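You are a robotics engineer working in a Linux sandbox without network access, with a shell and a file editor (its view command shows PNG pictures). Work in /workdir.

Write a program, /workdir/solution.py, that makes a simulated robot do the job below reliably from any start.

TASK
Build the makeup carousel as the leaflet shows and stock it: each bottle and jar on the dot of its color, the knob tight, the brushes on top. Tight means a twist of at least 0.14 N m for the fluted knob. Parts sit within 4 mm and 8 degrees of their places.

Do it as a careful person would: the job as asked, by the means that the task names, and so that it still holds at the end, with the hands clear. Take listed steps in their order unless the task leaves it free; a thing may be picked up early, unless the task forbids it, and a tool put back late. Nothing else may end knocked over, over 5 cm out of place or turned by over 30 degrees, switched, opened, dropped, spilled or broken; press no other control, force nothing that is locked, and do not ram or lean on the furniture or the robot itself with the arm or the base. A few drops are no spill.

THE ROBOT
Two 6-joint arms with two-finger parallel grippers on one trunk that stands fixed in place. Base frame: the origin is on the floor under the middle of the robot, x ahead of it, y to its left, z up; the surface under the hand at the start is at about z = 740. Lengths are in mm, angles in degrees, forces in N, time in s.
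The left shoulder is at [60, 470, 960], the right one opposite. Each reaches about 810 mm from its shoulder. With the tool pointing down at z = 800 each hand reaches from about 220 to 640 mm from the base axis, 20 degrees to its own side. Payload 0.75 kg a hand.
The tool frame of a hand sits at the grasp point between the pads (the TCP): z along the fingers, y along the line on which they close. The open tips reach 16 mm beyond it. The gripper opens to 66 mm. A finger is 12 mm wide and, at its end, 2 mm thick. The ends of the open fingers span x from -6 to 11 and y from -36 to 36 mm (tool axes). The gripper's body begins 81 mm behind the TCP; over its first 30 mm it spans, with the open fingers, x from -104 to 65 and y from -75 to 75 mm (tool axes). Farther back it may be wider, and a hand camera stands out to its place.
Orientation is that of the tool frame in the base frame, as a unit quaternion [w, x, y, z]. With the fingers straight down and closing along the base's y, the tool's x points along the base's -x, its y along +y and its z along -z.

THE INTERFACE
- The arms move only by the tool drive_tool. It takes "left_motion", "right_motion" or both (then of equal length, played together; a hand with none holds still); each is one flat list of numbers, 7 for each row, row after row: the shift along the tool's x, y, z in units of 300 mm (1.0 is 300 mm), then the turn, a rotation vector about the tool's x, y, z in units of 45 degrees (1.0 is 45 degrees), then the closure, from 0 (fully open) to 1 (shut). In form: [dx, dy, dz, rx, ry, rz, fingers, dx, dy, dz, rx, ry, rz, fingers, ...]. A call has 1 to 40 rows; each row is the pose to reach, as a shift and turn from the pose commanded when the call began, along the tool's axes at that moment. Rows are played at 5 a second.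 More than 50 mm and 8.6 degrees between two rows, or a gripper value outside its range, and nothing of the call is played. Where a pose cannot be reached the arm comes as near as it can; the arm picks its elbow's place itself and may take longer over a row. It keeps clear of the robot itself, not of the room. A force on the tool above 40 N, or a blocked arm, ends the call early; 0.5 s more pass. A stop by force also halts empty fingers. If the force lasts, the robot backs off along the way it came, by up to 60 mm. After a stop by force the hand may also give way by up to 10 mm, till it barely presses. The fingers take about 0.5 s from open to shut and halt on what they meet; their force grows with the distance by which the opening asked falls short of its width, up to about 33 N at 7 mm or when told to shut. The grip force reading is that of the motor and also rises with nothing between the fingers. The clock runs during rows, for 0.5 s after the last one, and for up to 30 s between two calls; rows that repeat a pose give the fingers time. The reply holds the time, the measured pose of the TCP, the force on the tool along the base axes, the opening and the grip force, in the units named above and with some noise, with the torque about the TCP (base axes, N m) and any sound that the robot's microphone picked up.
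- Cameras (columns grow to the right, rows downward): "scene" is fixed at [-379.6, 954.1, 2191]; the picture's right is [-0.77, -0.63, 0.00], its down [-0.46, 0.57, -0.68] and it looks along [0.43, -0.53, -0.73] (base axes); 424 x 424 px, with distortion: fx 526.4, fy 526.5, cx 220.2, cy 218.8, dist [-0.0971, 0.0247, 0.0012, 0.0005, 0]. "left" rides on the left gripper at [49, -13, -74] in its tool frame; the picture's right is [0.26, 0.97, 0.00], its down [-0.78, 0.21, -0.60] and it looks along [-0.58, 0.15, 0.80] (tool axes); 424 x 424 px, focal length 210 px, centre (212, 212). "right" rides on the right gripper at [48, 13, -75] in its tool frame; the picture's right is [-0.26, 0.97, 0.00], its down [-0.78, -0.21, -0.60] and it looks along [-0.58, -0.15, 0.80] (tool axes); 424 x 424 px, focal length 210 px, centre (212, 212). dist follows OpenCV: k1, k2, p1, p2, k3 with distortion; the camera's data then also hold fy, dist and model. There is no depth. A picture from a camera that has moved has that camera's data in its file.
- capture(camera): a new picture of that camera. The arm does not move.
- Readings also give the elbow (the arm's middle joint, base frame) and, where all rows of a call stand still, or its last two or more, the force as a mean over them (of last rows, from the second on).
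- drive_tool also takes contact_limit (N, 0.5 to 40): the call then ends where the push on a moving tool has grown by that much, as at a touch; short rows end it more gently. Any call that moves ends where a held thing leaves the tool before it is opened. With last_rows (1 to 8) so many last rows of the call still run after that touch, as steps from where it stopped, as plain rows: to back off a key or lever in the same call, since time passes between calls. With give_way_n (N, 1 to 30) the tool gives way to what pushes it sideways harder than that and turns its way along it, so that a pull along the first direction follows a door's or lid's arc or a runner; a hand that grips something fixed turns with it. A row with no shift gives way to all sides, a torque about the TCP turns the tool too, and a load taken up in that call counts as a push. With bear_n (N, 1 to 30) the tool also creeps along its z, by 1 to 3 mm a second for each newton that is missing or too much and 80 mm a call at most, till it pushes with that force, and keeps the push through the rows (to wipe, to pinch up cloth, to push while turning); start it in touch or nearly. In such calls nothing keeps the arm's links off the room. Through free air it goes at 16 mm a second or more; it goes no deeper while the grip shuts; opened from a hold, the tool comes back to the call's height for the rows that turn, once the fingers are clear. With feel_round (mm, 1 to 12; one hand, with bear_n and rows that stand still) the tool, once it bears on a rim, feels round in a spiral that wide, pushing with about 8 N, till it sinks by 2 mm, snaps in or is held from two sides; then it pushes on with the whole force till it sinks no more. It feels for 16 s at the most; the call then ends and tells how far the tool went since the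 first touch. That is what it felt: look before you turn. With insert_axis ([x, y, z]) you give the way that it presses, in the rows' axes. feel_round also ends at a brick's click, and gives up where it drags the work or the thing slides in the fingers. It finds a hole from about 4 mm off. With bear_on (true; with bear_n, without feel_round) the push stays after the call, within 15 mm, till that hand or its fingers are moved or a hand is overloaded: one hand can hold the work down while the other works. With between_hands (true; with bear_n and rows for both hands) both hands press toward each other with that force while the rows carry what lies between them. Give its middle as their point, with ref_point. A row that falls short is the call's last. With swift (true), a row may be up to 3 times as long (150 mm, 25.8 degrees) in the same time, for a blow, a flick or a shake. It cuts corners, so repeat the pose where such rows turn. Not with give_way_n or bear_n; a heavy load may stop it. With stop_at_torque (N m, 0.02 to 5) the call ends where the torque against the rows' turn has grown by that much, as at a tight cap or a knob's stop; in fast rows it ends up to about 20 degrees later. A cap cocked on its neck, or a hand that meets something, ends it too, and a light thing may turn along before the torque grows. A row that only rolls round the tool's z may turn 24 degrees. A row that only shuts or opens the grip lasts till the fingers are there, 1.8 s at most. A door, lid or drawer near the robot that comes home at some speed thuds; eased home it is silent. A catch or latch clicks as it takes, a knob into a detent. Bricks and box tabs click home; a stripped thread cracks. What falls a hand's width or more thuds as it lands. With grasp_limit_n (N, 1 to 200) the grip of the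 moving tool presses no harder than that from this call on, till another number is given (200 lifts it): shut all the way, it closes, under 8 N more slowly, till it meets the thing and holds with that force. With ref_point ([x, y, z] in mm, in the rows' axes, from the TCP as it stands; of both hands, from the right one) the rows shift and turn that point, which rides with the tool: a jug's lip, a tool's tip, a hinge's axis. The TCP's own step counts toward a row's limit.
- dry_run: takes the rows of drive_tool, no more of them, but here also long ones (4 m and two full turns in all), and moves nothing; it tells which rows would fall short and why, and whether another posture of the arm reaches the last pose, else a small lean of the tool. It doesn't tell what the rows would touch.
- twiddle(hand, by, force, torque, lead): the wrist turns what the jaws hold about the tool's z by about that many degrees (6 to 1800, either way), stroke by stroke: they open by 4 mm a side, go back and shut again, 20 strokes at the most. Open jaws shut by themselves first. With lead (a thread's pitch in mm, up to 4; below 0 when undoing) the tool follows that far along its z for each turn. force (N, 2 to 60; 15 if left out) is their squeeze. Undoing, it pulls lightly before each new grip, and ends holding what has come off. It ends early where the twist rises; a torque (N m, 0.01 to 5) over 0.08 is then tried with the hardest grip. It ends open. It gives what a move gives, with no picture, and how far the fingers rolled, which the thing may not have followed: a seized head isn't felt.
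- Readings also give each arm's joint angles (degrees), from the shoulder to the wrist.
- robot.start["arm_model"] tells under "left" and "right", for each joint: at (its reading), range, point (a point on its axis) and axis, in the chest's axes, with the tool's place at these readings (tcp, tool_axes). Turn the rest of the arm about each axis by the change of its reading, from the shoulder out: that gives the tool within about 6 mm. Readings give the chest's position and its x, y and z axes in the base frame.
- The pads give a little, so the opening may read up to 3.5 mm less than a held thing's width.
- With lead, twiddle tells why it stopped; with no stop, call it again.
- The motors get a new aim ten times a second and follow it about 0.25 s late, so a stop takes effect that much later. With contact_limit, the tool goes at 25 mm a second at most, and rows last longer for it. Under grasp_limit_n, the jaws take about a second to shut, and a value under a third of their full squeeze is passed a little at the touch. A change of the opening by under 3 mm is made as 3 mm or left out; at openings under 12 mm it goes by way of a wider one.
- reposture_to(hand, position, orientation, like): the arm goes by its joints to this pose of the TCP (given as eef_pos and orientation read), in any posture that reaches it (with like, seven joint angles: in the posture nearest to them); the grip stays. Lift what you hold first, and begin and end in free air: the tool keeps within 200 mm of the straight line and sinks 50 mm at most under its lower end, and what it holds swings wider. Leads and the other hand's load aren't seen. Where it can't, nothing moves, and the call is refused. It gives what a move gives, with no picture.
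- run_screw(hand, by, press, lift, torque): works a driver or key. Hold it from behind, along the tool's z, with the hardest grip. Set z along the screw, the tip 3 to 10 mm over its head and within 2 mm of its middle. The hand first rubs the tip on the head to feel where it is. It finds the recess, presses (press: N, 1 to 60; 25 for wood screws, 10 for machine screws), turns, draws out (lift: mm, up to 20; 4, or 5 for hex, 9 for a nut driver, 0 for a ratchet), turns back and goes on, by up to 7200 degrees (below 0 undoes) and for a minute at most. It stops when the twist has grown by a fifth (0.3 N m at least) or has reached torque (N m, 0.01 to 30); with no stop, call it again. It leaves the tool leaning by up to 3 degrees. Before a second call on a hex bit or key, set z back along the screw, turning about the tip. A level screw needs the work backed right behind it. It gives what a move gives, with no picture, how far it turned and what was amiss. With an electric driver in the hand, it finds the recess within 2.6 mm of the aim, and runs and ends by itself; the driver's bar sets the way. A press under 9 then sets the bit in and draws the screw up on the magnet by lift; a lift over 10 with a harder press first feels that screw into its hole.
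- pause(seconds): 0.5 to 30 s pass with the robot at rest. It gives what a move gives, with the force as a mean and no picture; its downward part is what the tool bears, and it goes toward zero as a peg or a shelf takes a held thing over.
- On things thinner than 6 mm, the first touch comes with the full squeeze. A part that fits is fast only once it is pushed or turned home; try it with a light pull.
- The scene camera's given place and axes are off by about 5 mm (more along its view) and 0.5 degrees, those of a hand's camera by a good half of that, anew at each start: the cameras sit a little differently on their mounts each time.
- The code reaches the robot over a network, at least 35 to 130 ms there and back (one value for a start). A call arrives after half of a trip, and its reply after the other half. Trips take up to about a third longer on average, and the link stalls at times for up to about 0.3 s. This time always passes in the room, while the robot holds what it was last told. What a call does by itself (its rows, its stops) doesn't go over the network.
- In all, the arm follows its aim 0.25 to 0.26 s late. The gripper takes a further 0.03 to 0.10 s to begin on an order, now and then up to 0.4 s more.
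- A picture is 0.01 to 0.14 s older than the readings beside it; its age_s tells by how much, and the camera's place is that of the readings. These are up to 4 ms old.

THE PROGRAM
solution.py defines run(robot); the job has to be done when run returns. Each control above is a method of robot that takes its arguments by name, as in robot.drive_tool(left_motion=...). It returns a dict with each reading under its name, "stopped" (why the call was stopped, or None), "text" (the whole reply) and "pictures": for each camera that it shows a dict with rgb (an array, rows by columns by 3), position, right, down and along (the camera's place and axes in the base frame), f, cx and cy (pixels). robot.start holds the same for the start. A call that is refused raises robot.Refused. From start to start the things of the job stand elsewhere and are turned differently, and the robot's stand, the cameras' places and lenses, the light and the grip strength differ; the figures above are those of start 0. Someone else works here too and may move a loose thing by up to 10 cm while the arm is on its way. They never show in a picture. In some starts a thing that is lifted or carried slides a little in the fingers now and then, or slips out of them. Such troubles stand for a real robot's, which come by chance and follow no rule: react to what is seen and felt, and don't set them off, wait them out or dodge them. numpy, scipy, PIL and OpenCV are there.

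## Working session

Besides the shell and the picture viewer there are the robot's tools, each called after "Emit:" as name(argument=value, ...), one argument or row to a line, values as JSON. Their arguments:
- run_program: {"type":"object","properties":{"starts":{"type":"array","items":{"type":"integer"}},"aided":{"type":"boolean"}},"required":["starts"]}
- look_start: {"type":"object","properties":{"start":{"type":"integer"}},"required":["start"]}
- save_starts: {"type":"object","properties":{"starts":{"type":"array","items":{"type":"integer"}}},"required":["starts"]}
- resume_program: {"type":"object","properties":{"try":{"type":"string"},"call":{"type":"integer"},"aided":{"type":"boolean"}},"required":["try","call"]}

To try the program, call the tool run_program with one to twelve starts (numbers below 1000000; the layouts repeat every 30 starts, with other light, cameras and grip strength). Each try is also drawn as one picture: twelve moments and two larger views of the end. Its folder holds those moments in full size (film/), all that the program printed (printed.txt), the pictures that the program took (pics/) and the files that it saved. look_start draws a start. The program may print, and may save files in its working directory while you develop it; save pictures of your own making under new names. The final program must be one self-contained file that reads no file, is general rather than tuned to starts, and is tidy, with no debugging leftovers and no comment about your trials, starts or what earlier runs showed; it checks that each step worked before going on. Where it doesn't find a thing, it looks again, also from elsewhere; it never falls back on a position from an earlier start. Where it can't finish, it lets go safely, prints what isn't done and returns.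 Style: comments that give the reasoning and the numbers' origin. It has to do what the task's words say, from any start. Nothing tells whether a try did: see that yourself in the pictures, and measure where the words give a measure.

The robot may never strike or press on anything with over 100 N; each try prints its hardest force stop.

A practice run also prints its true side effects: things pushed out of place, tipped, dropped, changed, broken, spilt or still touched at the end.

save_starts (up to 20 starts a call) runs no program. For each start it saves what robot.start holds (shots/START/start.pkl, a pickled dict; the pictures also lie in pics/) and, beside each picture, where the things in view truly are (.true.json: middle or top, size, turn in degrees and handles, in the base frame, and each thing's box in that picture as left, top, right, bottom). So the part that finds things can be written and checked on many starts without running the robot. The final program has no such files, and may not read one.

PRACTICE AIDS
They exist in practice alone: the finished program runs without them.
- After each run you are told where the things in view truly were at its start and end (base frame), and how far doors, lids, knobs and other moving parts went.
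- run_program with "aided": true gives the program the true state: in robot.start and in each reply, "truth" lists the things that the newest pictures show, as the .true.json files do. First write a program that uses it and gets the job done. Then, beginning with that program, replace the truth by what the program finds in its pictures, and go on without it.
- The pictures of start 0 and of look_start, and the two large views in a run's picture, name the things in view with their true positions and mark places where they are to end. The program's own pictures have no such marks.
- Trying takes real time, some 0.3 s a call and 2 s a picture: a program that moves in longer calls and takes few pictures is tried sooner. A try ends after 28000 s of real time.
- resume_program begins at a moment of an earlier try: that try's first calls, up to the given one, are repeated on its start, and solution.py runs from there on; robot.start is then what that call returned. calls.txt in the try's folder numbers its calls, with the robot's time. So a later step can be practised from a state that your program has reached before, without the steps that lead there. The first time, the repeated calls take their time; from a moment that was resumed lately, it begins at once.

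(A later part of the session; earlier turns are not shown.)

```bash
cd /workdir && cat src/d_view.py src/e_kin.py src/f_cal.py src/g_arm.py
```

```text
# ------------------------------------------------------------------------------ pictures

FAINTEST_EDGE = 4.0   # grey levels a pixel: about twice what the grain makes
EDGE_NOISE = 0.8      # px; neighbouring points err together, so more than one point's scatter

# Each paint's log(R/G), log(B/G) and log brightness, less those of the table top, which takes
# out a camera's cast and exposure.
GREY = np.array([0.09, 0.11])
PAINTS = {"table": (0, 0, -0.05), "white": (0.09, 0.11, 0.1), "steel": (0.09, 0.12, 0.1), "black": (0.09, 0.08, -1.2),
          "gold": (0.29, -0.33, -0.1), "pink": (0.37, 0.16, 0), "rack": (0.17, 0.14, -0.2),
          "red": (0.95, 0.12, -0.6), "purple": (0.37, 0.68, -0.45), "yellow": (0.21, -0.6, -0.4),
          "teal": (-0.52, 0.04, -0.55), "blue": (-0.25, 0.41, -0.15), "tan": (0.27, -0.145, -0.1),
          "brown": (0.43, -0.23, -0.7), "bristle": (0.38, -0.08, -0.4)}

# A fitted pose, its inverse covariance, the share of the visible outline that lies on edges,
# and the share of the outline that is visible.
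Fit = collections.namedtuple("Fit", "T info match visible")


def tint(rgb):
    logs = np.log(np.asarray(rgb, np.float32) + 4)
    return np.stack([logs[..., 0] - logs[..., 1], logs[..., 2] - logs[..., 1], logs.mean(-1)], -1)


def likeness(tints, paint):
    """From 0 to 1, how well tints (relative to the table's) go with a paint."""
    if paint == "ground":   # the table, or the robot's black plate behind it
        return np.maximum(likeness(tints, "table"), 0.6 * likeness(tints, "black"))
    ideal = np.array(PAINTS[paint], np.float32)
    off = tints - ideal
    if paint == "black":
        return np.clip((-0.5 - tints[..., 2]) / 0.4, 0, 1) * (np.abs(off[..., :2]).max(-1) < 0.25)
    # Gloss, shade and blur change a paint's saturation and brightness much more than its hue.
    depth = norm(ideal[:2] - GREY)
    x, y = unit(ideal[:2] - GREY) if depth > 0.05 else (1, 0)
    miss = (((off[..., 0] * x + off[..., 1] * y) / (0.04 + 0.45 * depth ** 1.5)) ** 2
            + ((off[..., 1] * x - off[..., 0] * y) / (0.04 + 0.07 * depth)) ** 2 + (off[..., 2] / 0.6) ** 2)
    return 1 / (1 + (miss / 2) ** 2)


class Picture:
    """One picture of a hand camera, with the arm's calibration and its joint readings then."""

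    def __init__(self, data, calibration, q):
        self.data, self.calibration, self.q = data, calibration, q
        self.rgb = np.asarray(data["rgb"], np.float32)
        self.focal = data["f"]
        # The given centre counts from the picture's corner, arrays from the first pixel's middle.
        self.centre = np.array([data["cx"], data["cy"]]) - 0.5
        self.smooth = cv2.GaussianBlur(self.rgb, (0, 0), 0.6)
        self.soft = cv2.GaussianBlur(self.rgb, (0, 0), 1.0)
        self.open = np.ones(self.rgb.shape[:2], bool)

    @property
    def camera(self):
        return self.calibration.tool(self.q) @ self.calibration.mount()

    def slopes(self):
        return np.stack([cv2.Sobel(self.soft, -1, 1, 0), cv2.Sobel(self.soft, -1, 0, 1)], -1) / 8

    def tints(self):
        tints = tint(self.soft)
        red, blue = tints[..., 0], tints[..., 1]
        green = self.open & (np.abs(red + blue + 0.25) < 0.12) & (np.abs(red - blue - 0.08) < 0.32)
        tints -= np.median(tints[green], 0) if green.sum() > 500 else np.float32((-0.04, -0.2, 4.85))
        # An overexposed pixel has lost the camera's cast along with its colour.
        tints[(self.soft.min(-1) > 215) & (self.soft.max(-1) > 243)] = PAINTS["white"]
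        return tints

    def cover_fingers(self, gap):
        covered = np.zeros(self.open.shape, np.uint8)
        covered[-40:] = 1   # the gripper's rail
        for corners in fingers(gap):
            pixels = self.project(carry(inverse(self.calibration.mount()), corners))
            cv2.fillConvexPoly(covered, cv2.convexHull(np.rint(pixels).astype(np.int32)), 1)
        self.open = cv2.dilate(covered, np.ones((5, 5), np.uint8)) == 0

    def project(self, points):
        return points[..., :2] / np.maximum(points[..., 2:], 1.0) * self.focal + self.centre

    def rays(self, pixels):
        flat = (np.asarray(pixels, float) - self.centre) / self.focal
        return np.concatenate([flat, np.ones_like(flat[..., :1])], -1)

    def shows(self, pixels):
        i = np.rint(pixels).astype(int)
        size = np.array(self.open.shape[::-1])
        inside = ((i >= 3) & (i < size - 3)).all(-1)
        i = np.clip(i, 0, size - 1)
        return inside & self.open[i[..., 1], i[..., 0]]

    def sample(self, pixels, layer=None):
        pixels = pixels.astype(np.float32)
        return cv2.remap(self.smooth if layer is None else layer, pixels[..., 0], pixels[..., 1],
                         cv2.INTER_CUBIC, borderMode=cv2.BORDER_REPLICATE)

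    def outline(self, marks, T):
        """Pixels and inward normals of edge points of a part at T (in the camera's frame)."""
        points = carry(T, marks[:, :3])
        pixels = self.project(points)
        run = self.project(points + marks[:, 3:6] @ T[:3, :3].T) - pixels
        return pixels, unit(run)[:, ::-1] * (1, -1), np.linalg.norm(run, axis=1) * points[:, 2] / self.focal

    def visible(self, shape, T, others=(), most=4000):
        """Which of a shape's edge points this picture shows; others are (shape, pose) in the way."""
        eye = inverse(T)[:3, 3]
        marks = shape.edges(eye)
        marks = marks[::1 + len(marks) // most]
        pixels, _, length = self.outline(marks, T)
        seen = self.shows(pixels) & (length > 0.12) & (carry(T, marks[:, :3])[:, 2] > 15)
        for other, where in [(shape, T), *others]:
            i = np.flatnonzero(seen)
            back = inverse(where)
            seen[i] = ~other.hides(carry(back @ T, marks[i, :3]), back[:3, 3])
        return marks, seen

    def edge_strength(self, pixels, normals, cues, steps):
        """Colour slope across each edge at the given steps along its normal."""
        along = normals[:, ::-1] * (1, -1)
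        grid = pixels[:, None] + np.r_[steps[0] - 0.5, steps, steps[-1] + 0.5][:, None] * normals[:, None]
        colour = sum(self.sample(grid + k * along[:, None]) for k in (-1, 0, 1)) / 3
        slope = colour[:, 2:] - colour[:, :-2]
        agrees = (slope * cues[:, None]).sum(-1) >= 0
        return np.linalg.norm(slope, axis=-1) * agrees

    def nearest_edges(self, pixels, normals, cues, reach):
        """How far along each normal the likeliest edge lies, and its strength (0 for none)."""
        steps = np.arange(-np.ceil(reach) - 0.5, np.ceil(reach) + 0.6, 0.5)
        s = self.edge_strength(pixels, normals, cues, steps)
        before, here, after = s[:, :-2], s[:, 1:-1], s[:, 2:]
        peak = (here >= before) & (here > after) & (here > FAINTEST_EDGE)
        merit = peak * np.sqrt(here) * np.exp(-0.5 * (steps[1:-1] / (0.6 * reach)) ** 2)
        row, k = np.arange(len(s)), merit.argmax(1)
        a, b, c = before[row, k], here[row, k], after[row, k]
        fine = np.clip(0.25 * (a - c) / np.minimum(a - 2 * b + c, -1e-6), -0.25, 0.25)
        return steps[1:-1][k] + fine, b * peak[row, k]

    def fit(self, shape, T, prior, others=(), reaches=(4, 3, 2.5, 2, 1.5, 1.5), start=None):
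        """Slides a shape onto the picture's edges; prior is the firmness of the expected pose T."""
        expected, T = T, T if start is None else start
        for i, reach in enumerate(reaches):
            if i % 3 == 0:
                marks, seen = self.visible(shape, T, others)
                marks = marks[seen]
            if len(marks) < 12:
                return Fit(T, np.zeros((6, 6)), 0.0, 0.0)
            pixels, normals, _ = self.outline(marks, T)
            gaps, strength = self.nearest_edges(pixels, normals, marks[:, 6:], reach)
            points = carry(T, marks[:, :3])
            pull = np.c_[normals, -(normals * points[:, :2]).sum(1) / points[:, 2]] * self.focal / points[:, 2:]
            pull = pull @ T[:3, :3]
            J = np.c_[pull, np.radians(np.cross(marks[:, :3], pull))]
            step, back = np.zeros(6), offset(T, expected)
            for _ in range(3):
                miss = gaps - J @ step
                weight = np.minimum(strength / 15, 1) / (1 + (miss * 4 / reach) ** 2) / EDGE_NOISE ** 2
                info = J.T @ (J * weight[:, None])
                step = np.linalg.solve(info + prior, J.T @ (weight * gaps) + prior @ back)
            T = T @ nudge(step)
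        return Fit(T, info, float(np.mean((strength > 0) & (np.abs(miss) < 0.9))), len(marks) / len(seen))

    def search(self, shape, guesses, span, others=()):
        """Slides each guess by up to span pixels onto the most edges. Returns (score, pose) of each."""
        results = []
        for T in guesses:
            marks, seen = self.visible(shape, T, others, most=400)
            marks = marks[seen]
            if len(marks) < 12:
                results.append((0.0, T))
                continue
            pixels, normals, _ = self.outline(marks, T)
            grid = np.rint(pixels).astype(int)[:, :, None] + np.arange(-span, span + 1)
            grid = np.clip(grid, 0, len(self.rgb) - 1)
            slope = np.einsum("nvuck,nk->nvuc", self.slopes[grid[:, 1, :, None], grid[:, 0, None, :]], normals)
            agrees = np.einsum("nvuc,nc->nvu", slope, marks[:, 6:]) >= 0
            score = (np.minimum(np.linalg.norm(slope, axis=-1), 12) * agrees).mean(0)
            v, u = np.unravel_index(score.argmax(), score.shape)
            results.append((score.max(), self.slid(T, pixels.mean(0), (u - span, v - span))))
        return results

    def slid(self, T, pixel, by):
        """The pose T, swung about the camera so that its picture moves by so many pixels."""
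        swing = np.cross(unit(self.rays(pixel)), unit(self.rays(np.add(pixel, by))))
        return nudge(np.r_[0, 0, 0, np.degrees(swing)]) @ T

# ---------------------------------------------------------------------------- kinematics

# Link sizes as robot.start["arm_model"] gives them. Joints are counted as on the right arm;
# the left one's waist and rolls run the other way.
SHOULDER = {"left": np.array([60.0, 470.0, 960.0]), "right": np.array([60.0, -470.0, 960.0])}
MIRROR = {"left": -1, "right": 1}
UPPER_ARM, FOREARM, HAND = np.array([59.55, 0.0, 300.0]), 300.0, 199.8
CRANK = np.degrees(np.arctan2(UPPER_ARM[0], UPPER_ARM[2]))
POINTING_DOWN = np.diag([-1.0, 1.0, -1.0])


def chain(side, q):
    """The tool's pose for six joint angles, and a point and the axis of each joint."""
    waist = turn(2, q[0])
    upper = waist @ turn(1, q[1])
    fore = upper @ turn(1, q[2])
    rolled = fore @ turn(2, q[3])
    R = rolled @ turn(1, q[4]) @ turn(2, q[5])
    shoulder = SHOULDER[side]
    elbow = shoulder + upper @ UPPER_ARM
    wrist = elbow + fore[:, 2] * FOREARM
    return (pose(wrist + R[:, 2] * HAND, R), np.array([shoulder, shoulder, elbow, wrist, wrist, wrist]),
            np.array([UP, waist[:, 1], waist[:, 1], fore[:, 2], rolled[:, 1], R[:, 2]]))


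def jacobian(side, q):
    """Shift and turn of the tool, in its own axes, for a degree of each joint."""
    T, points, axes = chain(side, q)
    R = T[:3, :3]
    return np.hstack([np.radians(np.cross(axes, T[:3, 3] - points)) @ R, axes @ R]).T


def solve_joints(side, T):
    """Joint angles (elbow up, wrist bent forward) for a tool pose, or None beyond the reach."""
    wrist = T[:3, 3] - T[:3, 2] * HAND - SHOULDER[side]
    upper = norm(UPPER_ARM)
    cosine = (wrist @ wrist - upper ** 2 - FOREARM ** 2) / (2 * upper * FOREARM)
    if abs(cosine) > 1:
        return None
    bend = np.arccos(cosine)
    rise = np.arctan2(norm(wrist[:2]), wrist[2]) - np.arctan2(FOREARM * np.sin(bend), upper + FOREARM * cosine)
    q = [heading(wrist), np.degrees(rise) - CRANK, np.degrees(bend) + CRANK]
    M = (turn(2, q[0]) @ turn(1, q[1] + q[2])).T @ T[:3, :3]
    return np.array(q + [heading(M[:2, 2]), lean_of(M), heading((-M[2, 0], M[2, 1]))])


def strain(q):
    """How awkward a posture is: 0 well inside the joints' ranges, infinite outside them."""
    if q is None:
        return np.inf
    # The limits keep some degrees for corrections, and keep off the straight elbow and wrist.
    room = np.minimum(q - (-100, -95, 27, -100, 18, -160), (130, 66, 165, 100, 120, 160) - q)
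    return np.inf if room.min() < 0 else float((np.clip(1 - room / (10, 8, 30, 60, 20, 30), 0, 1) ** 2).sum())


def read_joints(side, reply):
    """Joint angles from a reply: those given to 0.1 degrees, sharpened by the tool's pose."""
    s = MIRROR[side]
    q = np.array(reply[side + "_joint angles"])[[0, 1, 3, 4, 5, 6]] * (s, 1, 1, s, 1, s)
    w, x, y, z = reply[side + "_orientation"]
    T = pose(reply[side + "_eef_pos"], Rotation.from_quat([x, y, z, w]).as_matrix())
    weight = 1 / np.array([0.1, 0.1, 0.1, 0.06, 0.06, 0.06])
    A = np.vstack([jacobian(side, q) * weight[:, None], np.eye(6) / 0.04])
    b = np.r_[offset(chain(side, q)[0], T) * weight, np.zeros(6)]
    return q + np.linalg.lstsq(A, b, rcond=None)[0]


def gravity_load(side, q, mass=0.0):
    """Rough torque (N m) of the links' weight, and of a held mass (kg), on each joint."""
    T, points, axes = chain(side, q)
    weights = [(1, 0.8, 0.35 * points[1] + 0.65 * points[2]), (2, 0.75, (points[2] + points[3]) / 2),
               (5, 0.8, carry(T, (-10, 0, -110))), (5, mass, T[:3, 3])]
    torque = np.zeros(6)
    for last, kilos, centre in weights:
        arm = centre - points[:last + 1]
        torque[:last + 1] += kilos * 9.81e-3 * (arm[:, 0] * axes[:last + 1, 1] - arm[:, 1] * axes[:last + 1, 0])
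    return torque


def camera_mount(side):
    """A hand camera's nominal pose in the tool's frame."""
    s = MIRROR[side]
    along, right = unit((-0.5765, -0.1526 * s, 0.8027)), unit((-0.2555 * s, 0.9668, 0))
    right = unit(right - along * (right @ along))
    return pose((48.22, 12.78 * s, -74.5), np.stack([right, np.cross(along, right), along], 1))


# --------------------------------------------------------------------------- calibration

class Calibration:
    """How an arm truly lies, given its readings.

    The values are six joint offsets, six flex rates (degrees per N m of weight) and the camera's
    displacement on its mount. Their spreads follow from the stated errors: some degrees at the
    fingertips, and a good half of 5 mm and 0.5 degrees for the mount.
    """
    SPREAD = np.array([1.5, 0.7, 1.0, 3.0, 1.5, 1.5, 1e-3, 0.04, 0.2, 0.3, 0.3, 1e-3, 4, 3, 5, 0.3, 0.3, 0.3])

    def __init__(self, side):
        self.side = side
        self.values = np.zeros(18)

    def true_joints(self, q, mass=0.0):
        return q + self.values[:6] + self.values[6:12] * gravity_load(self.side, q, mass)

    def tool(self, q, mass=0.0):
        return chain(self.side, self.true_joints(q, mass))[0]

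    def mount(self):
        return nudge(self.values[12:]) @ camera_mount(self.side)

    def reading_for(self, T, mass=0.0):
        """The joint readings at which the tool truly lies at T, or None."""
        q = solve_joints(self.side, T)
        if q is None:
            return None
        rough = q - self.values[:6]
        return rough - self.values[6:12] * gravity_load(self.side, rough, mass)

    def sensitivity(self, q):
        """The camera's nudge, in the tool's frame, for a unit of each value."""
        J = jacobian(self.side, self.true_joints(q))
        return np.hstack([J, J * gravity_load(self.side, q), np.eye(6)])


# What a camera saw: the arm's calibration and joint readings, a key for the part (None for the
# arm's own fingers), and the part's fit in the camera's frame.
Sighting = collections.namedtuple("Sighting", "calibration q key fit")
ON_TABLE = (300, 300, 0.4, 0.2, 0.2, 60)   # spreads of a part that stands on the table


def adjust(sightings, places):
    """Solves for the arms' calibrations and the places of the parts (a dict of poses) together."""
    owners = list(dict.fromkeys(s.calibration for s in sightings))
    column = {c: 18 * i for i, c in enumerate(owners)}
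    column.update({key: 18 * len(owners) + 6 * i for i, key in enumerate(places)})
    size = 18 * len(owners) + 6 * len(places)
    level = {key: upright(*T[:2, 3], T[2, 3], yaw_of(T)) for key, T in places.items()}
    for tolerance in (1e3, 100, 30, 10, 10):
        H, g, misses = np.zeros((size, size)), np.zeros(size), []
        for c in owners:
            i = slice(column[c], column[c] + 18)
            H[i, i], g[i] = np.diag(c.SPREAD ** -2.0), -c.values / c.SPREAD ** 2
        for key, T in places.items():
            i = slice(column[key], column[key] + 6)
            H[i, i] = firmness(ON_TABLE)
            g[i] = H[i, i] @ offset(T, level[key])
        for c, q, key, fit in sightings:
            J = np.zeros((6, size))
            in_tool = np.eye(4) if key is None else inverse(c.tool(q)) @ places[key]
            if key is None:
                J[:, column[c] + 12:column[c] + 18] = -np.eye(6)
            else:
                J[:, column[c]:column[c] + 18] = -transfer(inverse(in_tool)) @ c.sensitivity(q)
                J[:, column[key]:column[key] + 6] = np.eye(6)
            # Even a perfect fit leaves the readings' noise, about 0.3 mm and 0.08 degrees, and
            # blur falsifies a part's size, and with it its distance and lean, a little.
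            noise = np.linalg.inv(firmness((0.3, 0.3, 0.3, 0.08, 0.08, 0.08), inverse(fit.T)))
            if key is not None:
                ray = np.r_[0.015 * inverse(fit.T)[:3, 3], 0, 0, 0]
                noise += np.outer(ray, ray) + np.diag([0, 0, 0, 0.3, 0.3, 0])
            info = np.linalg.solve(np.eye(6) + fit.info @ noise, fit.info)
            miss = offset(inverse(c.mount()) @ in_tool, fit.T)
            misses.append(miss @ info @ miss)
            info = info / (1 + misses[-1] / tolerance)
            H += J.T @ info @ J
            g += J.T @ info @ miss
        step = np.linalg.solve(H, g)
        for c in owners:
            c.values += step[column[c]:column[c] + 18]
        for key in places:
            places[key] = places[key] @ nudge(step[column[key]:column[key] + 6])
    return np.array(misses)



# -------------------------------------------------------------------------------- motion

OPEN = 66.0
PAD = np.array([1.5, 0.0, 8.0])   # the middle of the pads, in the tool's frame
STIFFNESS = np.array([0.75, 4.6, 4.0, 1.4, 0.65, 0.18])   # N m for a degree between aim and reading
# Friction: by how many degrees each joint's aim leads its reading at rest (row 0), while it
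# moves up (row 1) and while it moves down (row -1), and how much a short move of it scatters.
LEAD = np.array([[0, -0.15, 0, 0, 0, 0], [0.1, 0.3, 0.45, 0.35, 0.22, 0.2], [-0.1, -1.4, -0.45, -0.35, -0.22, -0.2]])
SCATTER = np.array([0.06, 0.15, 0.15, 0.2, 0.13, 0.15])


class Trouble(Exception):
    """A step did not work; the message says how."""


class Arm:
    """One arm. It takes true poses, and makes up for its readings' errors and its friction."""

    def __init__(self, robot, side):
        self.robot, self.side = robot, side
        self.calibration = Calibration(side)
        self.closure = 0.0
        self.held = None
        self.note(robot.start)
        self.aim = self.q.copy()
        self.bias = np.zeros(6)   # what the last moves needed on top of LEAD

    def note(self, reply):
        self.reply = reply
        self.q = read_joints(self.side, reply)
        self.gap = reply[self.side + "_finger_gap"]

    @property
    def T(self):
        return self.calibration.tool(self.q)

    def balls(self, q, gap):
        """Balls that fill the hand and the forearm."""
        T, joints, _ = chain(self.side, self.calibration.true_joints(q))
        hand = hand_balls(self.side, round(gap))
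        forearm = np.c_[np.linspace(joints[3], joints[2], 8), np.full(8, 40)]
        return np.vstack([np.c_[carry(T, hand[:, :3]), hand[:, 3]], forearm])

    def reading_for(self, T):
        q = self.calibration.reading_for(T)
        if q is None:
            raise Trouble("the %s arm cannot reach there" % self.side)
        return q

    def lead(self, q, ways):
        sag = gravity_load(self.side, q, self.held.kind.mass) - gravity_load(self.side, q) if self.held else 0
        return LEAD[ways, np.arange(6)] + self.bias - sag / STIFFNESS

    def play(self, aims, **options):
        """Plays joint aims as rows. Returns False if the robot ended the call early."""
        steps = [self.aim]
        for aim in aims:
            d = offset(chain(self.side, steps[-1])[0], chain(self.side, aim)[0])
            n = 1 + int(max(norm(d[:3]) / 40, norm(d[3:]) / 7.5))   # within the limits for a row
            steps += list(np.linspace(steps[-1], aim, n + 1)[1:])
        # Twenty rows turn by less than half a circle, so their rotation vectors stay unambiguous.
        for first in range(1, len(steps), 20):
            start, batch = chain(self.side, self.aim)[0], steps[first:first + 20]
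            rows = [np.r_[offset(start, chain(self.side, aim)[0]) / np.repeat((300, 45), 3), self.closure]
                    for aim in batch]
            self.note(self.robot.drive_tool(**{self.side + "_motion": np.ravel(rows).tolist()}, **options))
            if self.reply["stopped"] or "out of reach" in self.reply["text"]:
                self.aim = self.q.copy()
                return False
            self.aim = batch[-1]
        return True

    def track(self, readings, free=True):
        """Leads the joints through a list of readings. In free air, it learns from how they follow."""
        aims, before, ways, runs = [], self.q, np.zeros(6, int), np.zeros(6)
        for q in readings:
            step = np.where(np.abs(q - before) > 0.03, q - before, 0)
            runs = np.where(step * ways < 0, 0, runs) + np.abs(step)
            ways = np.where(step != 0, np.sign(step).astype(int), ways)
            before = before + step
            aims.append(q + self.lead(q, ways))
        if not self.play(aims + aims[-1:]):
            raise Trouble("the %s arm was stopped: %s" % (self.side, self.reply["stopped"] or "out of reach"))
        if free:
            self.bias += 0.5 * np.clip(readings[-1] - self.q, -1, 1) * (ways != 0)

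    def straight(self, A, B, step):
        """Readings along the straight way between two poses, with a gentle start and end."""
        d = offset(A, B)
        n = 2 + int(1.5 * max(norm(d[:3]) / step, norm(d[3:]) / 7))
        return [self.reading_for(A @ nudge(d * share)) for share in eased(n)]

    def line(self, T, step=25, free=True):
        self.track(self.straight(self.T, T, step), free)

    def settle(self, T, point, spreads, tries=8):
        """Corrects until a point that rides with the tool is where it would be with the tool at T,
        to within spreads (shifts and turns in the base's axes). Returns the miss in their units."""
        frame = pose(point, T[:3, :3].T)
        for attempt in range(tries + 1):
            miss = offset(self.T @ frame, T @ frame) / spreads
            if norm(miss) < 1 or attempt == tries:
                return norm(miss)
            J = transfer(inverse(frame)) @ jacobian(self.side, self.q) / np.array(spreads)[:, None]
            # Each joint that moves adds its scatter, so as few as possible are to move.
            offers = []
            for chosen in itertools.product((0, 1), repeat=6):
                A = J * chosen
                step = np.linalg.solve(A.T @ A + np.eye(6) / 4, A.T @ miss)
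                offers.append((norm(miss - A @ step) ** 2 + norm(A * SCATTER) ** 2, step))
            self.track([self.q + min(offers[1:], key=lambda offer: offer[0])[1]])

    def open_to(self, gap):
        self.closure = 1 - min(gap, OPEN) / OPEN
        self.play([self.aim] * 2)

    def look(self):
        picture = Picture(self.robot.capture(camera=self.side)["pictures"][self.side], self.calibration, self.q)
        picture.cover_fingers(self.gap)
        return picture


def eased(n):
    return (1 - np.cos(np.pi * np.arange(1, n + 1) / n)) / 2


def swing(a, b):
    """Readings between two postures, by the joints."""
    n = 2 + int(1.5 * np.max(np.abs(b - a) / (4, 4, 5, 7, 7, 7)))
    return [a + (b - a) * share for share in eased(n)]
```

```bash
cd /workdir && cat src/h_find.py src/i_world.py
```

```text
# ------------------------------------------------------------------------ finding things

# Where the pads go on a part, how wide it is there, and the turns at which they lie flat on it
# (a period as for parts). The fingertips reach 9 mm lower than these points.
Grip = collections.namedtuple("Grip", "points width period")


class Kind:
    """A sort of part. It looks the same after a turn by its period; 0 means that it is round.
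    Its mass (kg) matters only where it makes the arm sag."""

    def __init__(self, name, shape, radius, height, period=0, grip=None, mass=0.05, proxy=None):
        self.name, self.shape, self.radius, self.height, self.period = name, shape, radius, height, period
        self.grip, self.mass = grip, mass
        self.proxy = proxy or shape   # what its colours are looked for with
        self.doubt = 12 if proxy else 4   # px by which the colours alone may misplace it

    def balls(self):
        """Points all over it, as balls without a radius."""
        points = self.shape.edges(np.array([1e4, 0, 0]))[:, :3]
        low = points * (1, 1, 0)
        points = np.vstack([points, low, low * 0.5])
        _, first = np.unique(np.rint(points / (4 + self.radius / 7)), axis=0, return_index=True)
        return np.c_[points[first], np.zeros(len(first))]

    @functools.cache
    def pattern(self, slant):
        """Points on the part and on the table round it, with their paints and weights, for an eye
        that lies toward +x, slant degrees from straight above. They hold for any turn of the part."""
        R = turn(1, slant)
        middle = UP * self.height / 2
        eye = middle + R[:, 2] * 420
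        half = 1.25 * np.hypot(self.radius, self.height / 2 * R[0, 2]) + 8
        u, v = np.meshgrid(*[np.linspace(-half, half, 41)] * 2)
        rays = middle + np.outer(u, R[:, 0]) + np.outer(v, R[:, 1]) - eye
        ground = eye - rays * (eye[2] / rays[:, 2:])
        names = np.array([str(paint) for paint, _, _ in self.proxy.solids] + ["ground"])
        casts = [self.proxy.cast(ground @ turn(2, yaw), eye @ turn(2, yaw)) for yaw in (0, 30, 60, 90)]
        seen = np.array([names[which] for which, _ in casts])
        paints = np.where((seen == seen[0]).all(0), seen[0], "None")
        away = cv2.distanceTransform((seen == "ground").all(0).reshape(u.shape).astype(np.uint8), cv2.DIST_L2, 3)
        away = away.ravel() * half / 20
        paints[(paints == "ground") & ((away < 3) | (away > 8 + half / 20))] = "None"
        points = ground + casts[0][1][:, None] * (eye - ground)
        groups = {p: np.flatnonzero(paints == p) for p in sorted(set(paints) - {"None"})}
        shares = {p: np.sqrt(len(i)) for p, i in groups.items() if p != "ground"}
        shares["ground"] = 0.4 * sum(shares.values())
        pattern = []
        for paint, i in groups.items():
            share = shares[paint] / sum(shares.values())
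            i = i[np.random.RandomState(0).permutation(len(i))[:int(4 + 60 * share)]]
            pattern.append((paint, points[i], share))
        return pattern

    def colour_score(self, picture, spots, thinning=1):
        """For each spot on the table: how much the picture looks as if the part stood there
        (0 to 1), and how much that view counts."""
        camera = picture.camera
        back = inverse(camera)
        feet = np.c_[spots, np.full(len(spots), TABLE_Z)]
        to_eye = camera[:3, 3] - feet - UP * self.height / 2
        distance = np.linalg.norm(to_eye, axis=1)
        slants = 10 * np.rint(np.degrees(np.arccos(to_eye[:, 2] / distance)) / 10).astype(int)
        middles = carry(back, feet + UP * self.height / 2)
        in_view = (middles[:, 2] > 30) & (np.abs(middles[:, :2]).max(1) < middles[:, 2] + self.radius)
        score, cover = np.zeros((2, len(spots)))
        for slant in np.unique(slants[in_view & (slants <= 60)]):
            i = np.flatnonzero(in_view & (slants == slant))
            toward = unit(to_eye[i] * (1, 1, 0))
            axes = np.stack([toward, np.cross(UP, toward), toward * 0 + UP], 1) @ camera[:3, :3]
            for paint, points, share in self.pattern(int(slant)):
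                pixels = picture.project(carry(back, feet[i])[:, None] + points[::thinning] @ axes)
                shown = picture.shows(pixels)
                u, v = np.moveaxis(np.rint(pixels).astype(int) * shown[..., None], -1, 0)
                # A geometric mean over the paints, so that each of them has to be there.
                alike = ((likeness(picture.tints[v, u], paint) * shown).sum(1) + 0.03) / (shown.sum(1) + 0.1)
                score[i] += share * np.log(np.maximum(alike, 0.01))
                cover[i] += share * shown.mean(1)
        return np.exp(score) * (cover > 0), np.clip(2 * cover - 1, 0, 1) * np.minimum(350 / distance, 1.5) ** 2

    def likely_spots(self, pictures, taken=(), count=1):
        """The spots on the table, clear of the (spot, radius) that are taken, where the pictures
        together best show the part: (score, spot)."""
        def agreement(spots, thinning):
            scores, weights = np.moveaxis([self.colour_score(p, spots, thinning) for p in pictures], 1, 0)
            return (scores * weights).sum(0) / (weights.sum(0) + 0.03 * len(pictures))

        def grid(middle, half, step):
            x, y = np.meshgrid(*(m + np.arange(-(h // step), h // step + 1) * step for m, h in zip(middle, half)))
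            return np.c_[x.ravel(), y.ravel()]

        step = 4 + self.radius // 4
        spots = grid((455, 0), (305, 700), step)   # all that the arms reach of the table
        for at, radius in taken:
            spots = spots[np.linalg.norm(spots - at, axis=1) > self.radius + radius - 6]
        rough, found = agreement(spots, 4), []
        for _ in range(count):
            spot = spots[rough.argmax()]
            rough[np.linalg.norm(spots - spot, axis=1) < 2 * self.radius] = -1
            near = grid(spot, (step, step), step / 5)
            scores = agreement(near, 1)
            found.append((scores.max(), near[scores.argmax()]))
        return found


def rack_proxy():
    s = Shape()
    s.solid("pink", prism(polygon(40), 30, 80))
    s.solid(None, prism(rectangle(104, 116), 0, 20))
    return s


FOOT = Kind("foot", foot_shape(), 75, 52, 0, Grip([(0, 0, 32)], 16, 0), 0.75)
RING = Kind("glide ring", ring_shape(), 28, 12, 0, Grip([(0, 0, 10.5)], 56, 0))
TURNTABLE = Kind("turntable", turntable_shape(), 113, 38, 360, Grip([(0, 0, 22)], 24, 90), 0.35)
JARS = [Kind(p + " jar", jar_shape(p), 20.4, 40, 0, Grip([(0, 0, 32)], 40.8, 0)) for p in ("yellow", "teal")]
LACQUERS = [Kind(p + " lacquer", lacquer_shape(p), 15, 74, 0, Grip([(0, 0, 58)], 16.2, 0)) for p in ("purple", "red")]
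PERFUME = Kind("perfume", bottle_shape("blue", 46, 24, 55, "gold", 79), 26, 79, 180, Grip([(0, 0, 67)], 19, 0))
FOUNDATIONS = [Kind(p + " foundation", bottle_shape(p, 27.6, 27.6, 59.4, "black", 83), 20, 83, 90,
                    Grip([(0, 0, 71)], 19, 0)) for p in ("tan", "brown")]
COLUMN = Kind("column", column_shape(), 24, 122, 90, Grip([(0, 0, 88)], 46, 90), 0.1)
DIVIDER = Kind("divider", add_divider(Shape()), 44, 100, 360, Grip([(-5, 0, 87)], 4, 180))
DECK = Kind("deck", deck_shape(), 70, 20, 90, Grip([(*at, 17.5) for at in CUPS], 30, 0), 0.12)
KNOB = Kind("knob", knob_shape(), 14.8, 36.7, 0, Grip([(0, 0, 29)], 29.6, 0))
BRUSH = Kind("brush", brush_shape(), 17.4, 71, 0, Grip([(0, 0, 61)], 34.8, 0))
RACK = Kind("rack", rack_shape(RACK_SLOTS), 70, 104, 180, proxy=rack_proxy())
EMPTY_RACK = Kind("rack", rack_shape(), 78, 20, 180)
# In the order of the search: a thing that has the colours of another comes after it.
KIT = [TURNTABLE, FOOT, DECK, RACK, PERFUME, *LACQUERS, *JARS, *FOUNDATIONS, *[BRUSH] * 4, RING, COLUMN, KNOB]


# ----------------------------------------------------------------------------- the survey

LANDMARKS = [FOOT, TURNTABLE, DECK, PERFUME, *LACQUERS, FOUNDATIONS[0]]   # none is like anything else


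def finger_sighting(pictures, gap):
    """Where the camera sits on its mount. The fingers are all that stays sharp in a mean picture."""
    first = pictures[0]
    mean = Picture(dict(first.data, rgb=np.mean([p.rgb for p in pictures], 0)), first.calibration, first.q)
    fit = mean.fit(fingers_shape(gap), inverse(camera_mount(first.calibration.side)),
                   firmness(Calibration.SPREAD[12:]), reaches=(24, 16, 10, 6, 4, 3, 2, 1.5, 1.5))
    if fit.match < 0.7:
        raise Trouble("a hand camera does not show its fingers where they should be")
    return Sighting(first.calibration, first.q, None, fit)


def colour_sightings(pictures):
    """Rough bearings of the landmarks, picture by picture, for a first calibration."""
    sightings, places = [], {}
    for kind in LANDMARKS:
        found = [(*kind.likely_spots([p])[0], p) for p in pictures]
        scores, spots = np.array([f[0] for f in found]), np.array([f[1] for f in found])
        # Uncalibrated views of one thing lie up to some 60 mm apart.
        friends = (np.linalg.norm(spots[:, None] - spots, axis=2) < 60) & (scores > 0.5)
        group = np.flatnonzero(friends[(friends @ scores ** 4).argmax()])
        if len(group) < 2:
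            continue
        places[kind] = upright(*spots[group].mean(0), TABLE_Z)
        for i in group:
            p = found[i][2]
            T = inverse(p.camera) @ upright(*spots[i], TABLE_Z)
            ray = unit(inverse(T)[:3, 3])
            info = np.zeros((6, 6))
            info[:3, :3] = (np.eye(3) - 0.99 * np.outer(ray, ray)) / 4.0 ** 2
            sightings.append(Sighting(p.calibration, p.q, kind, Fit(T, info, 1.0, 1.0)))
    return sightings, places


# ------------------------------------------------------------------------- the world model

class Thing:
    """A part and where it is: on the table, on another thing, or in a hand (its parent)."""

    def __init__(self, kind, T, parent=None):
        self.kind, self.name = kind, kind.name
        self.seat = None
        self.put(T, parent)

    def put(self, T, parent=None):
        self.parent = parent
        self.local = T if parent is None else inverse(parent.T) @ T

    @property
    def T(self):
        return self.local if self.parent is None else self.parent.T @ self.local

    @property
    def spot(self):
        return self.T[:2, 3]

    @property
    def ball(self):
        """The middle and the radius of a ball that holds it."""
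        return carry(self.T, UP * self.kind.height / 2), np.hypot(self.kind.radius, self.kind.height / 2)


class Seat:
    """A place where a part is to go: its pose on a host (None for the table), after what turn the
    part fits again (0: any), and how far above the seat it first meets its guide."""

    def __init__(self, host, local, period=0, entry=0.0):
        self.host, self.local, self.period, self.entry = host, local, period, entry

    @property
    def T(self):
        return self.local if self.host is None else self.host.T @ self.local


class Table:
    """Where the table top is bare, as two pictures at least show, and where something tall stands."""
    CELL = 5.0
    CORNER = np.array([100.0, -850.0])

    def __init__(self, pictures, things):
        cells = np.moveaxis(np.mgrid[:170, :340], 0, -1) * self.CELL + self.CORNER
        votes = np.zeros(cells.shape[:2], int)
        for p in pictures:
            points = carry(inverse(p.camera), np.insert(cells, 2, TABLE_Z, axis=-1))
            pixels = p.project(points)
            shown = p.shows(pixels) & (points[..., 2] > 50)
            u, v = np.moveaxis(np.rint(pixels).astype(int) * shown[..., None], -1, 0)
            votes += shown & (likeness(p.tints[v, u], "table") > 0.5)
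        known = np.any([np.linalg.norm(cells - t.spot, axis=-1) < t.kind.radius + 12 for t in things], 0)
        speck = np.ones((3, 3), np.uint8)
        other = cv2.morphologyEx((~known & (votes < 2)).astype(np.uint8), cv2.MORPH_OPEN, speck)
        # Toward the robot the table just ends. Elsewhere the leaflet or a wall stands in the way.
        tall = (~known & (votes < 1) & ((cells[..., 0] > 480) | (cells[..., 1] < -560))).astype(np.uint8)
        tall = cv2.morphologyEx(tall, cv2.MORPH_OPEN, np.ones((7, 7), np.uint8))
        self.bare, self.open = (cv2.distanceTransform(1 - m, cv2.DIST_L2, 5) * self.CELL for m in (other, tall))

    def read(self, layer, points):
        i = np.clip(np.rint((points[..., :2] - self.CORNER) / self.CELL).astype(int), 0, np.array(layer.shape) - 1)
        return layer[i[..., 0], i[..., 1]]

    def room(self, spots):
        """How far the table reaches round each spot."""
        return self.read(self.bare, spots)

    def distance(self, points):
        """How far points are from the leaflet (270 high), the walls and the robot's own stand."""
        x, y, z = points.T
        standing = np.where(y < -560, self.read(self.open, points), np.maximum(self.read(self.open, points), z - 1020))
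        plate = np.maximum(x - 172, z - 835)
        bases = np.maximum(np.hypot(x - 60, np.abs(y) - 470) - 80, z - 1020)
        return np.minimum.reduce([standing, plate, bases])


class World:
    """All that is known of the things on the table."""

    def __init__(self):
        self.things = []
        self.table = None

    def loose(self):
        return [t for t in self.things if t.parent is None]

    def clearance(self, balls, apart=(), enough=30.0):
        """The least distance between balls and anything but the table top and the things apart."""
        least = min(enough, (self.table.distance(balls[:, :3]) - balls[:, 3]).min())
        for thing in self.things:
            if thing not in apart:
                middle, radius = thing.ball
                near = balls[np.linalg.norm(balls[:, :3] - middle, axis=1) - balls[:, 3] < radius + least]
                if len(near):
                    gaps = thing.kind.shape.distance(carry(inverse(thing.T), near[:, :3])) - near[:, 3]
                    least = min(least, gaps.min())
        return least

    def one(self, kind):
        return self.all(kind)[0]

    def all(self, kind):
        return [t for t in self.things if t.kind is kind]

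    def in_the_way(self, thing, camera):
        """The shapes, with their poses in the camera's frame, that may hide some of a thing."""
        def cone(t):
            middle, radius = t.ball
            ray = middle - camera[:3, 3]
            return unit(ray), np.arcsin(min(1.0, radius / norm(ray)))

        (way, width), back = cone(thing), inverse(camera)
        return [(t.kind.shape, back @ t.T) for t in self.things if t is not thing
                and np.arccos(np.clip(cone(t)[0] @ way, -1, 1)) < cone(t)[1] + width]

    def best_views(self, thing, pictures):
        weights = [thing.kind.colour_score(p, thing.spot[None], 2)[1][0] for p in pictures]
        return [pictures[i] for i in np.argsort(weights)[::-1] if weights[i] > 0.1]

    def find_turn(self, thing, pictures):
        """Turns a thing so that its edges best agree with the pictures."""
        if thing.kind.period and pictures:
            step = min(6, 300 / thing.kind.radius)
            poses = [upright(*thing.T[:3, 3], yaw) for yaw in np.arange(0, thing.kind.period, step)]
            results = [p.search(thing.kind.shape, inverse(p.camera) @ poses, thing.kind.doubt) for p in pictures]
            thing.put(poses[np.sum([[score for score, _ in r] for r in results], 0).argmax()])

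    def sight(self, thing, picture, span, spreads=(6, 6, 6, 2, 2, 5)):
        """Fits a thing to a picture, up to span pixels from where it is expected."""
        shape, others = thing.kind.shape, self.in_the_way(thing, picture.camera)
        expected = inverse(picture.camera) @ thing.T
        (_, start), = picture.search(shape, [expected], span, others)
        return picture.fit(shape, expected, firmness(spreads), others, start=start)

    def search(self, kinds, pictures):
        """Adds a thing of each kind that the pictures show. Returns the kinds that they don't."""
        missing = []
        for kind in kinds:
            spots = kind.likely_spots(pictures, [(t.spot, t.kind.radius) for t in self.things], count=5)
            offers = []
            for score, spot in spots:
                if score > max(0.25, 0.6 * spots[0][0]):
                    thing = Thing(kind, upright(*spot, TABLE_Z))
                    views = self.best_views(thing, pictures)[:3]
                    self.find_turn(thing, views[:2])
                    matches = [self.sight(thing, p, kind.doubt).match for p in views]
                    offers.append((score * np.mean(matches or [0]) ** 2, thing))
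            merit, thing = max(offers, key=lambda offer: offer[0], default=(0, None))
            if merit > 0.2:
                self.things.append(thing)
            else:
                missing.append(kind)
        return missing

    def refine(self, pictures, own_fingers):
        """Fits the calibrations and the places of the things to the edges in all pictures."""
        views = {t: self.best_views(t, pictures) for t in self.things}
        for rough in (True, False):
            sightings = [Sighting(p.calibration, p.q, t, self.sight(t, p, t.kind.doubt if rough else 1))
                         for t in views for p in views[t]]
            places = {t: t.T for t in self.things}
            misses = adjust(own_fingers + [s for s in sightings if s.fit.match > 0.55], places)
            for thing, T in places.items():
                thing.put(upright(*T[:2, 3], TABLE_Z, yaw_of(T)))
        return misses

    def unpack_rack(self):
        """From now on, the dividers are things of their own."""
        rack = self.one(RACK)
        rack.kind = EMPTY_RACK
        self.things += [Thing(DIVIDER, rack.T @ slot, rack) for slot in RACK_SLOTS]
```

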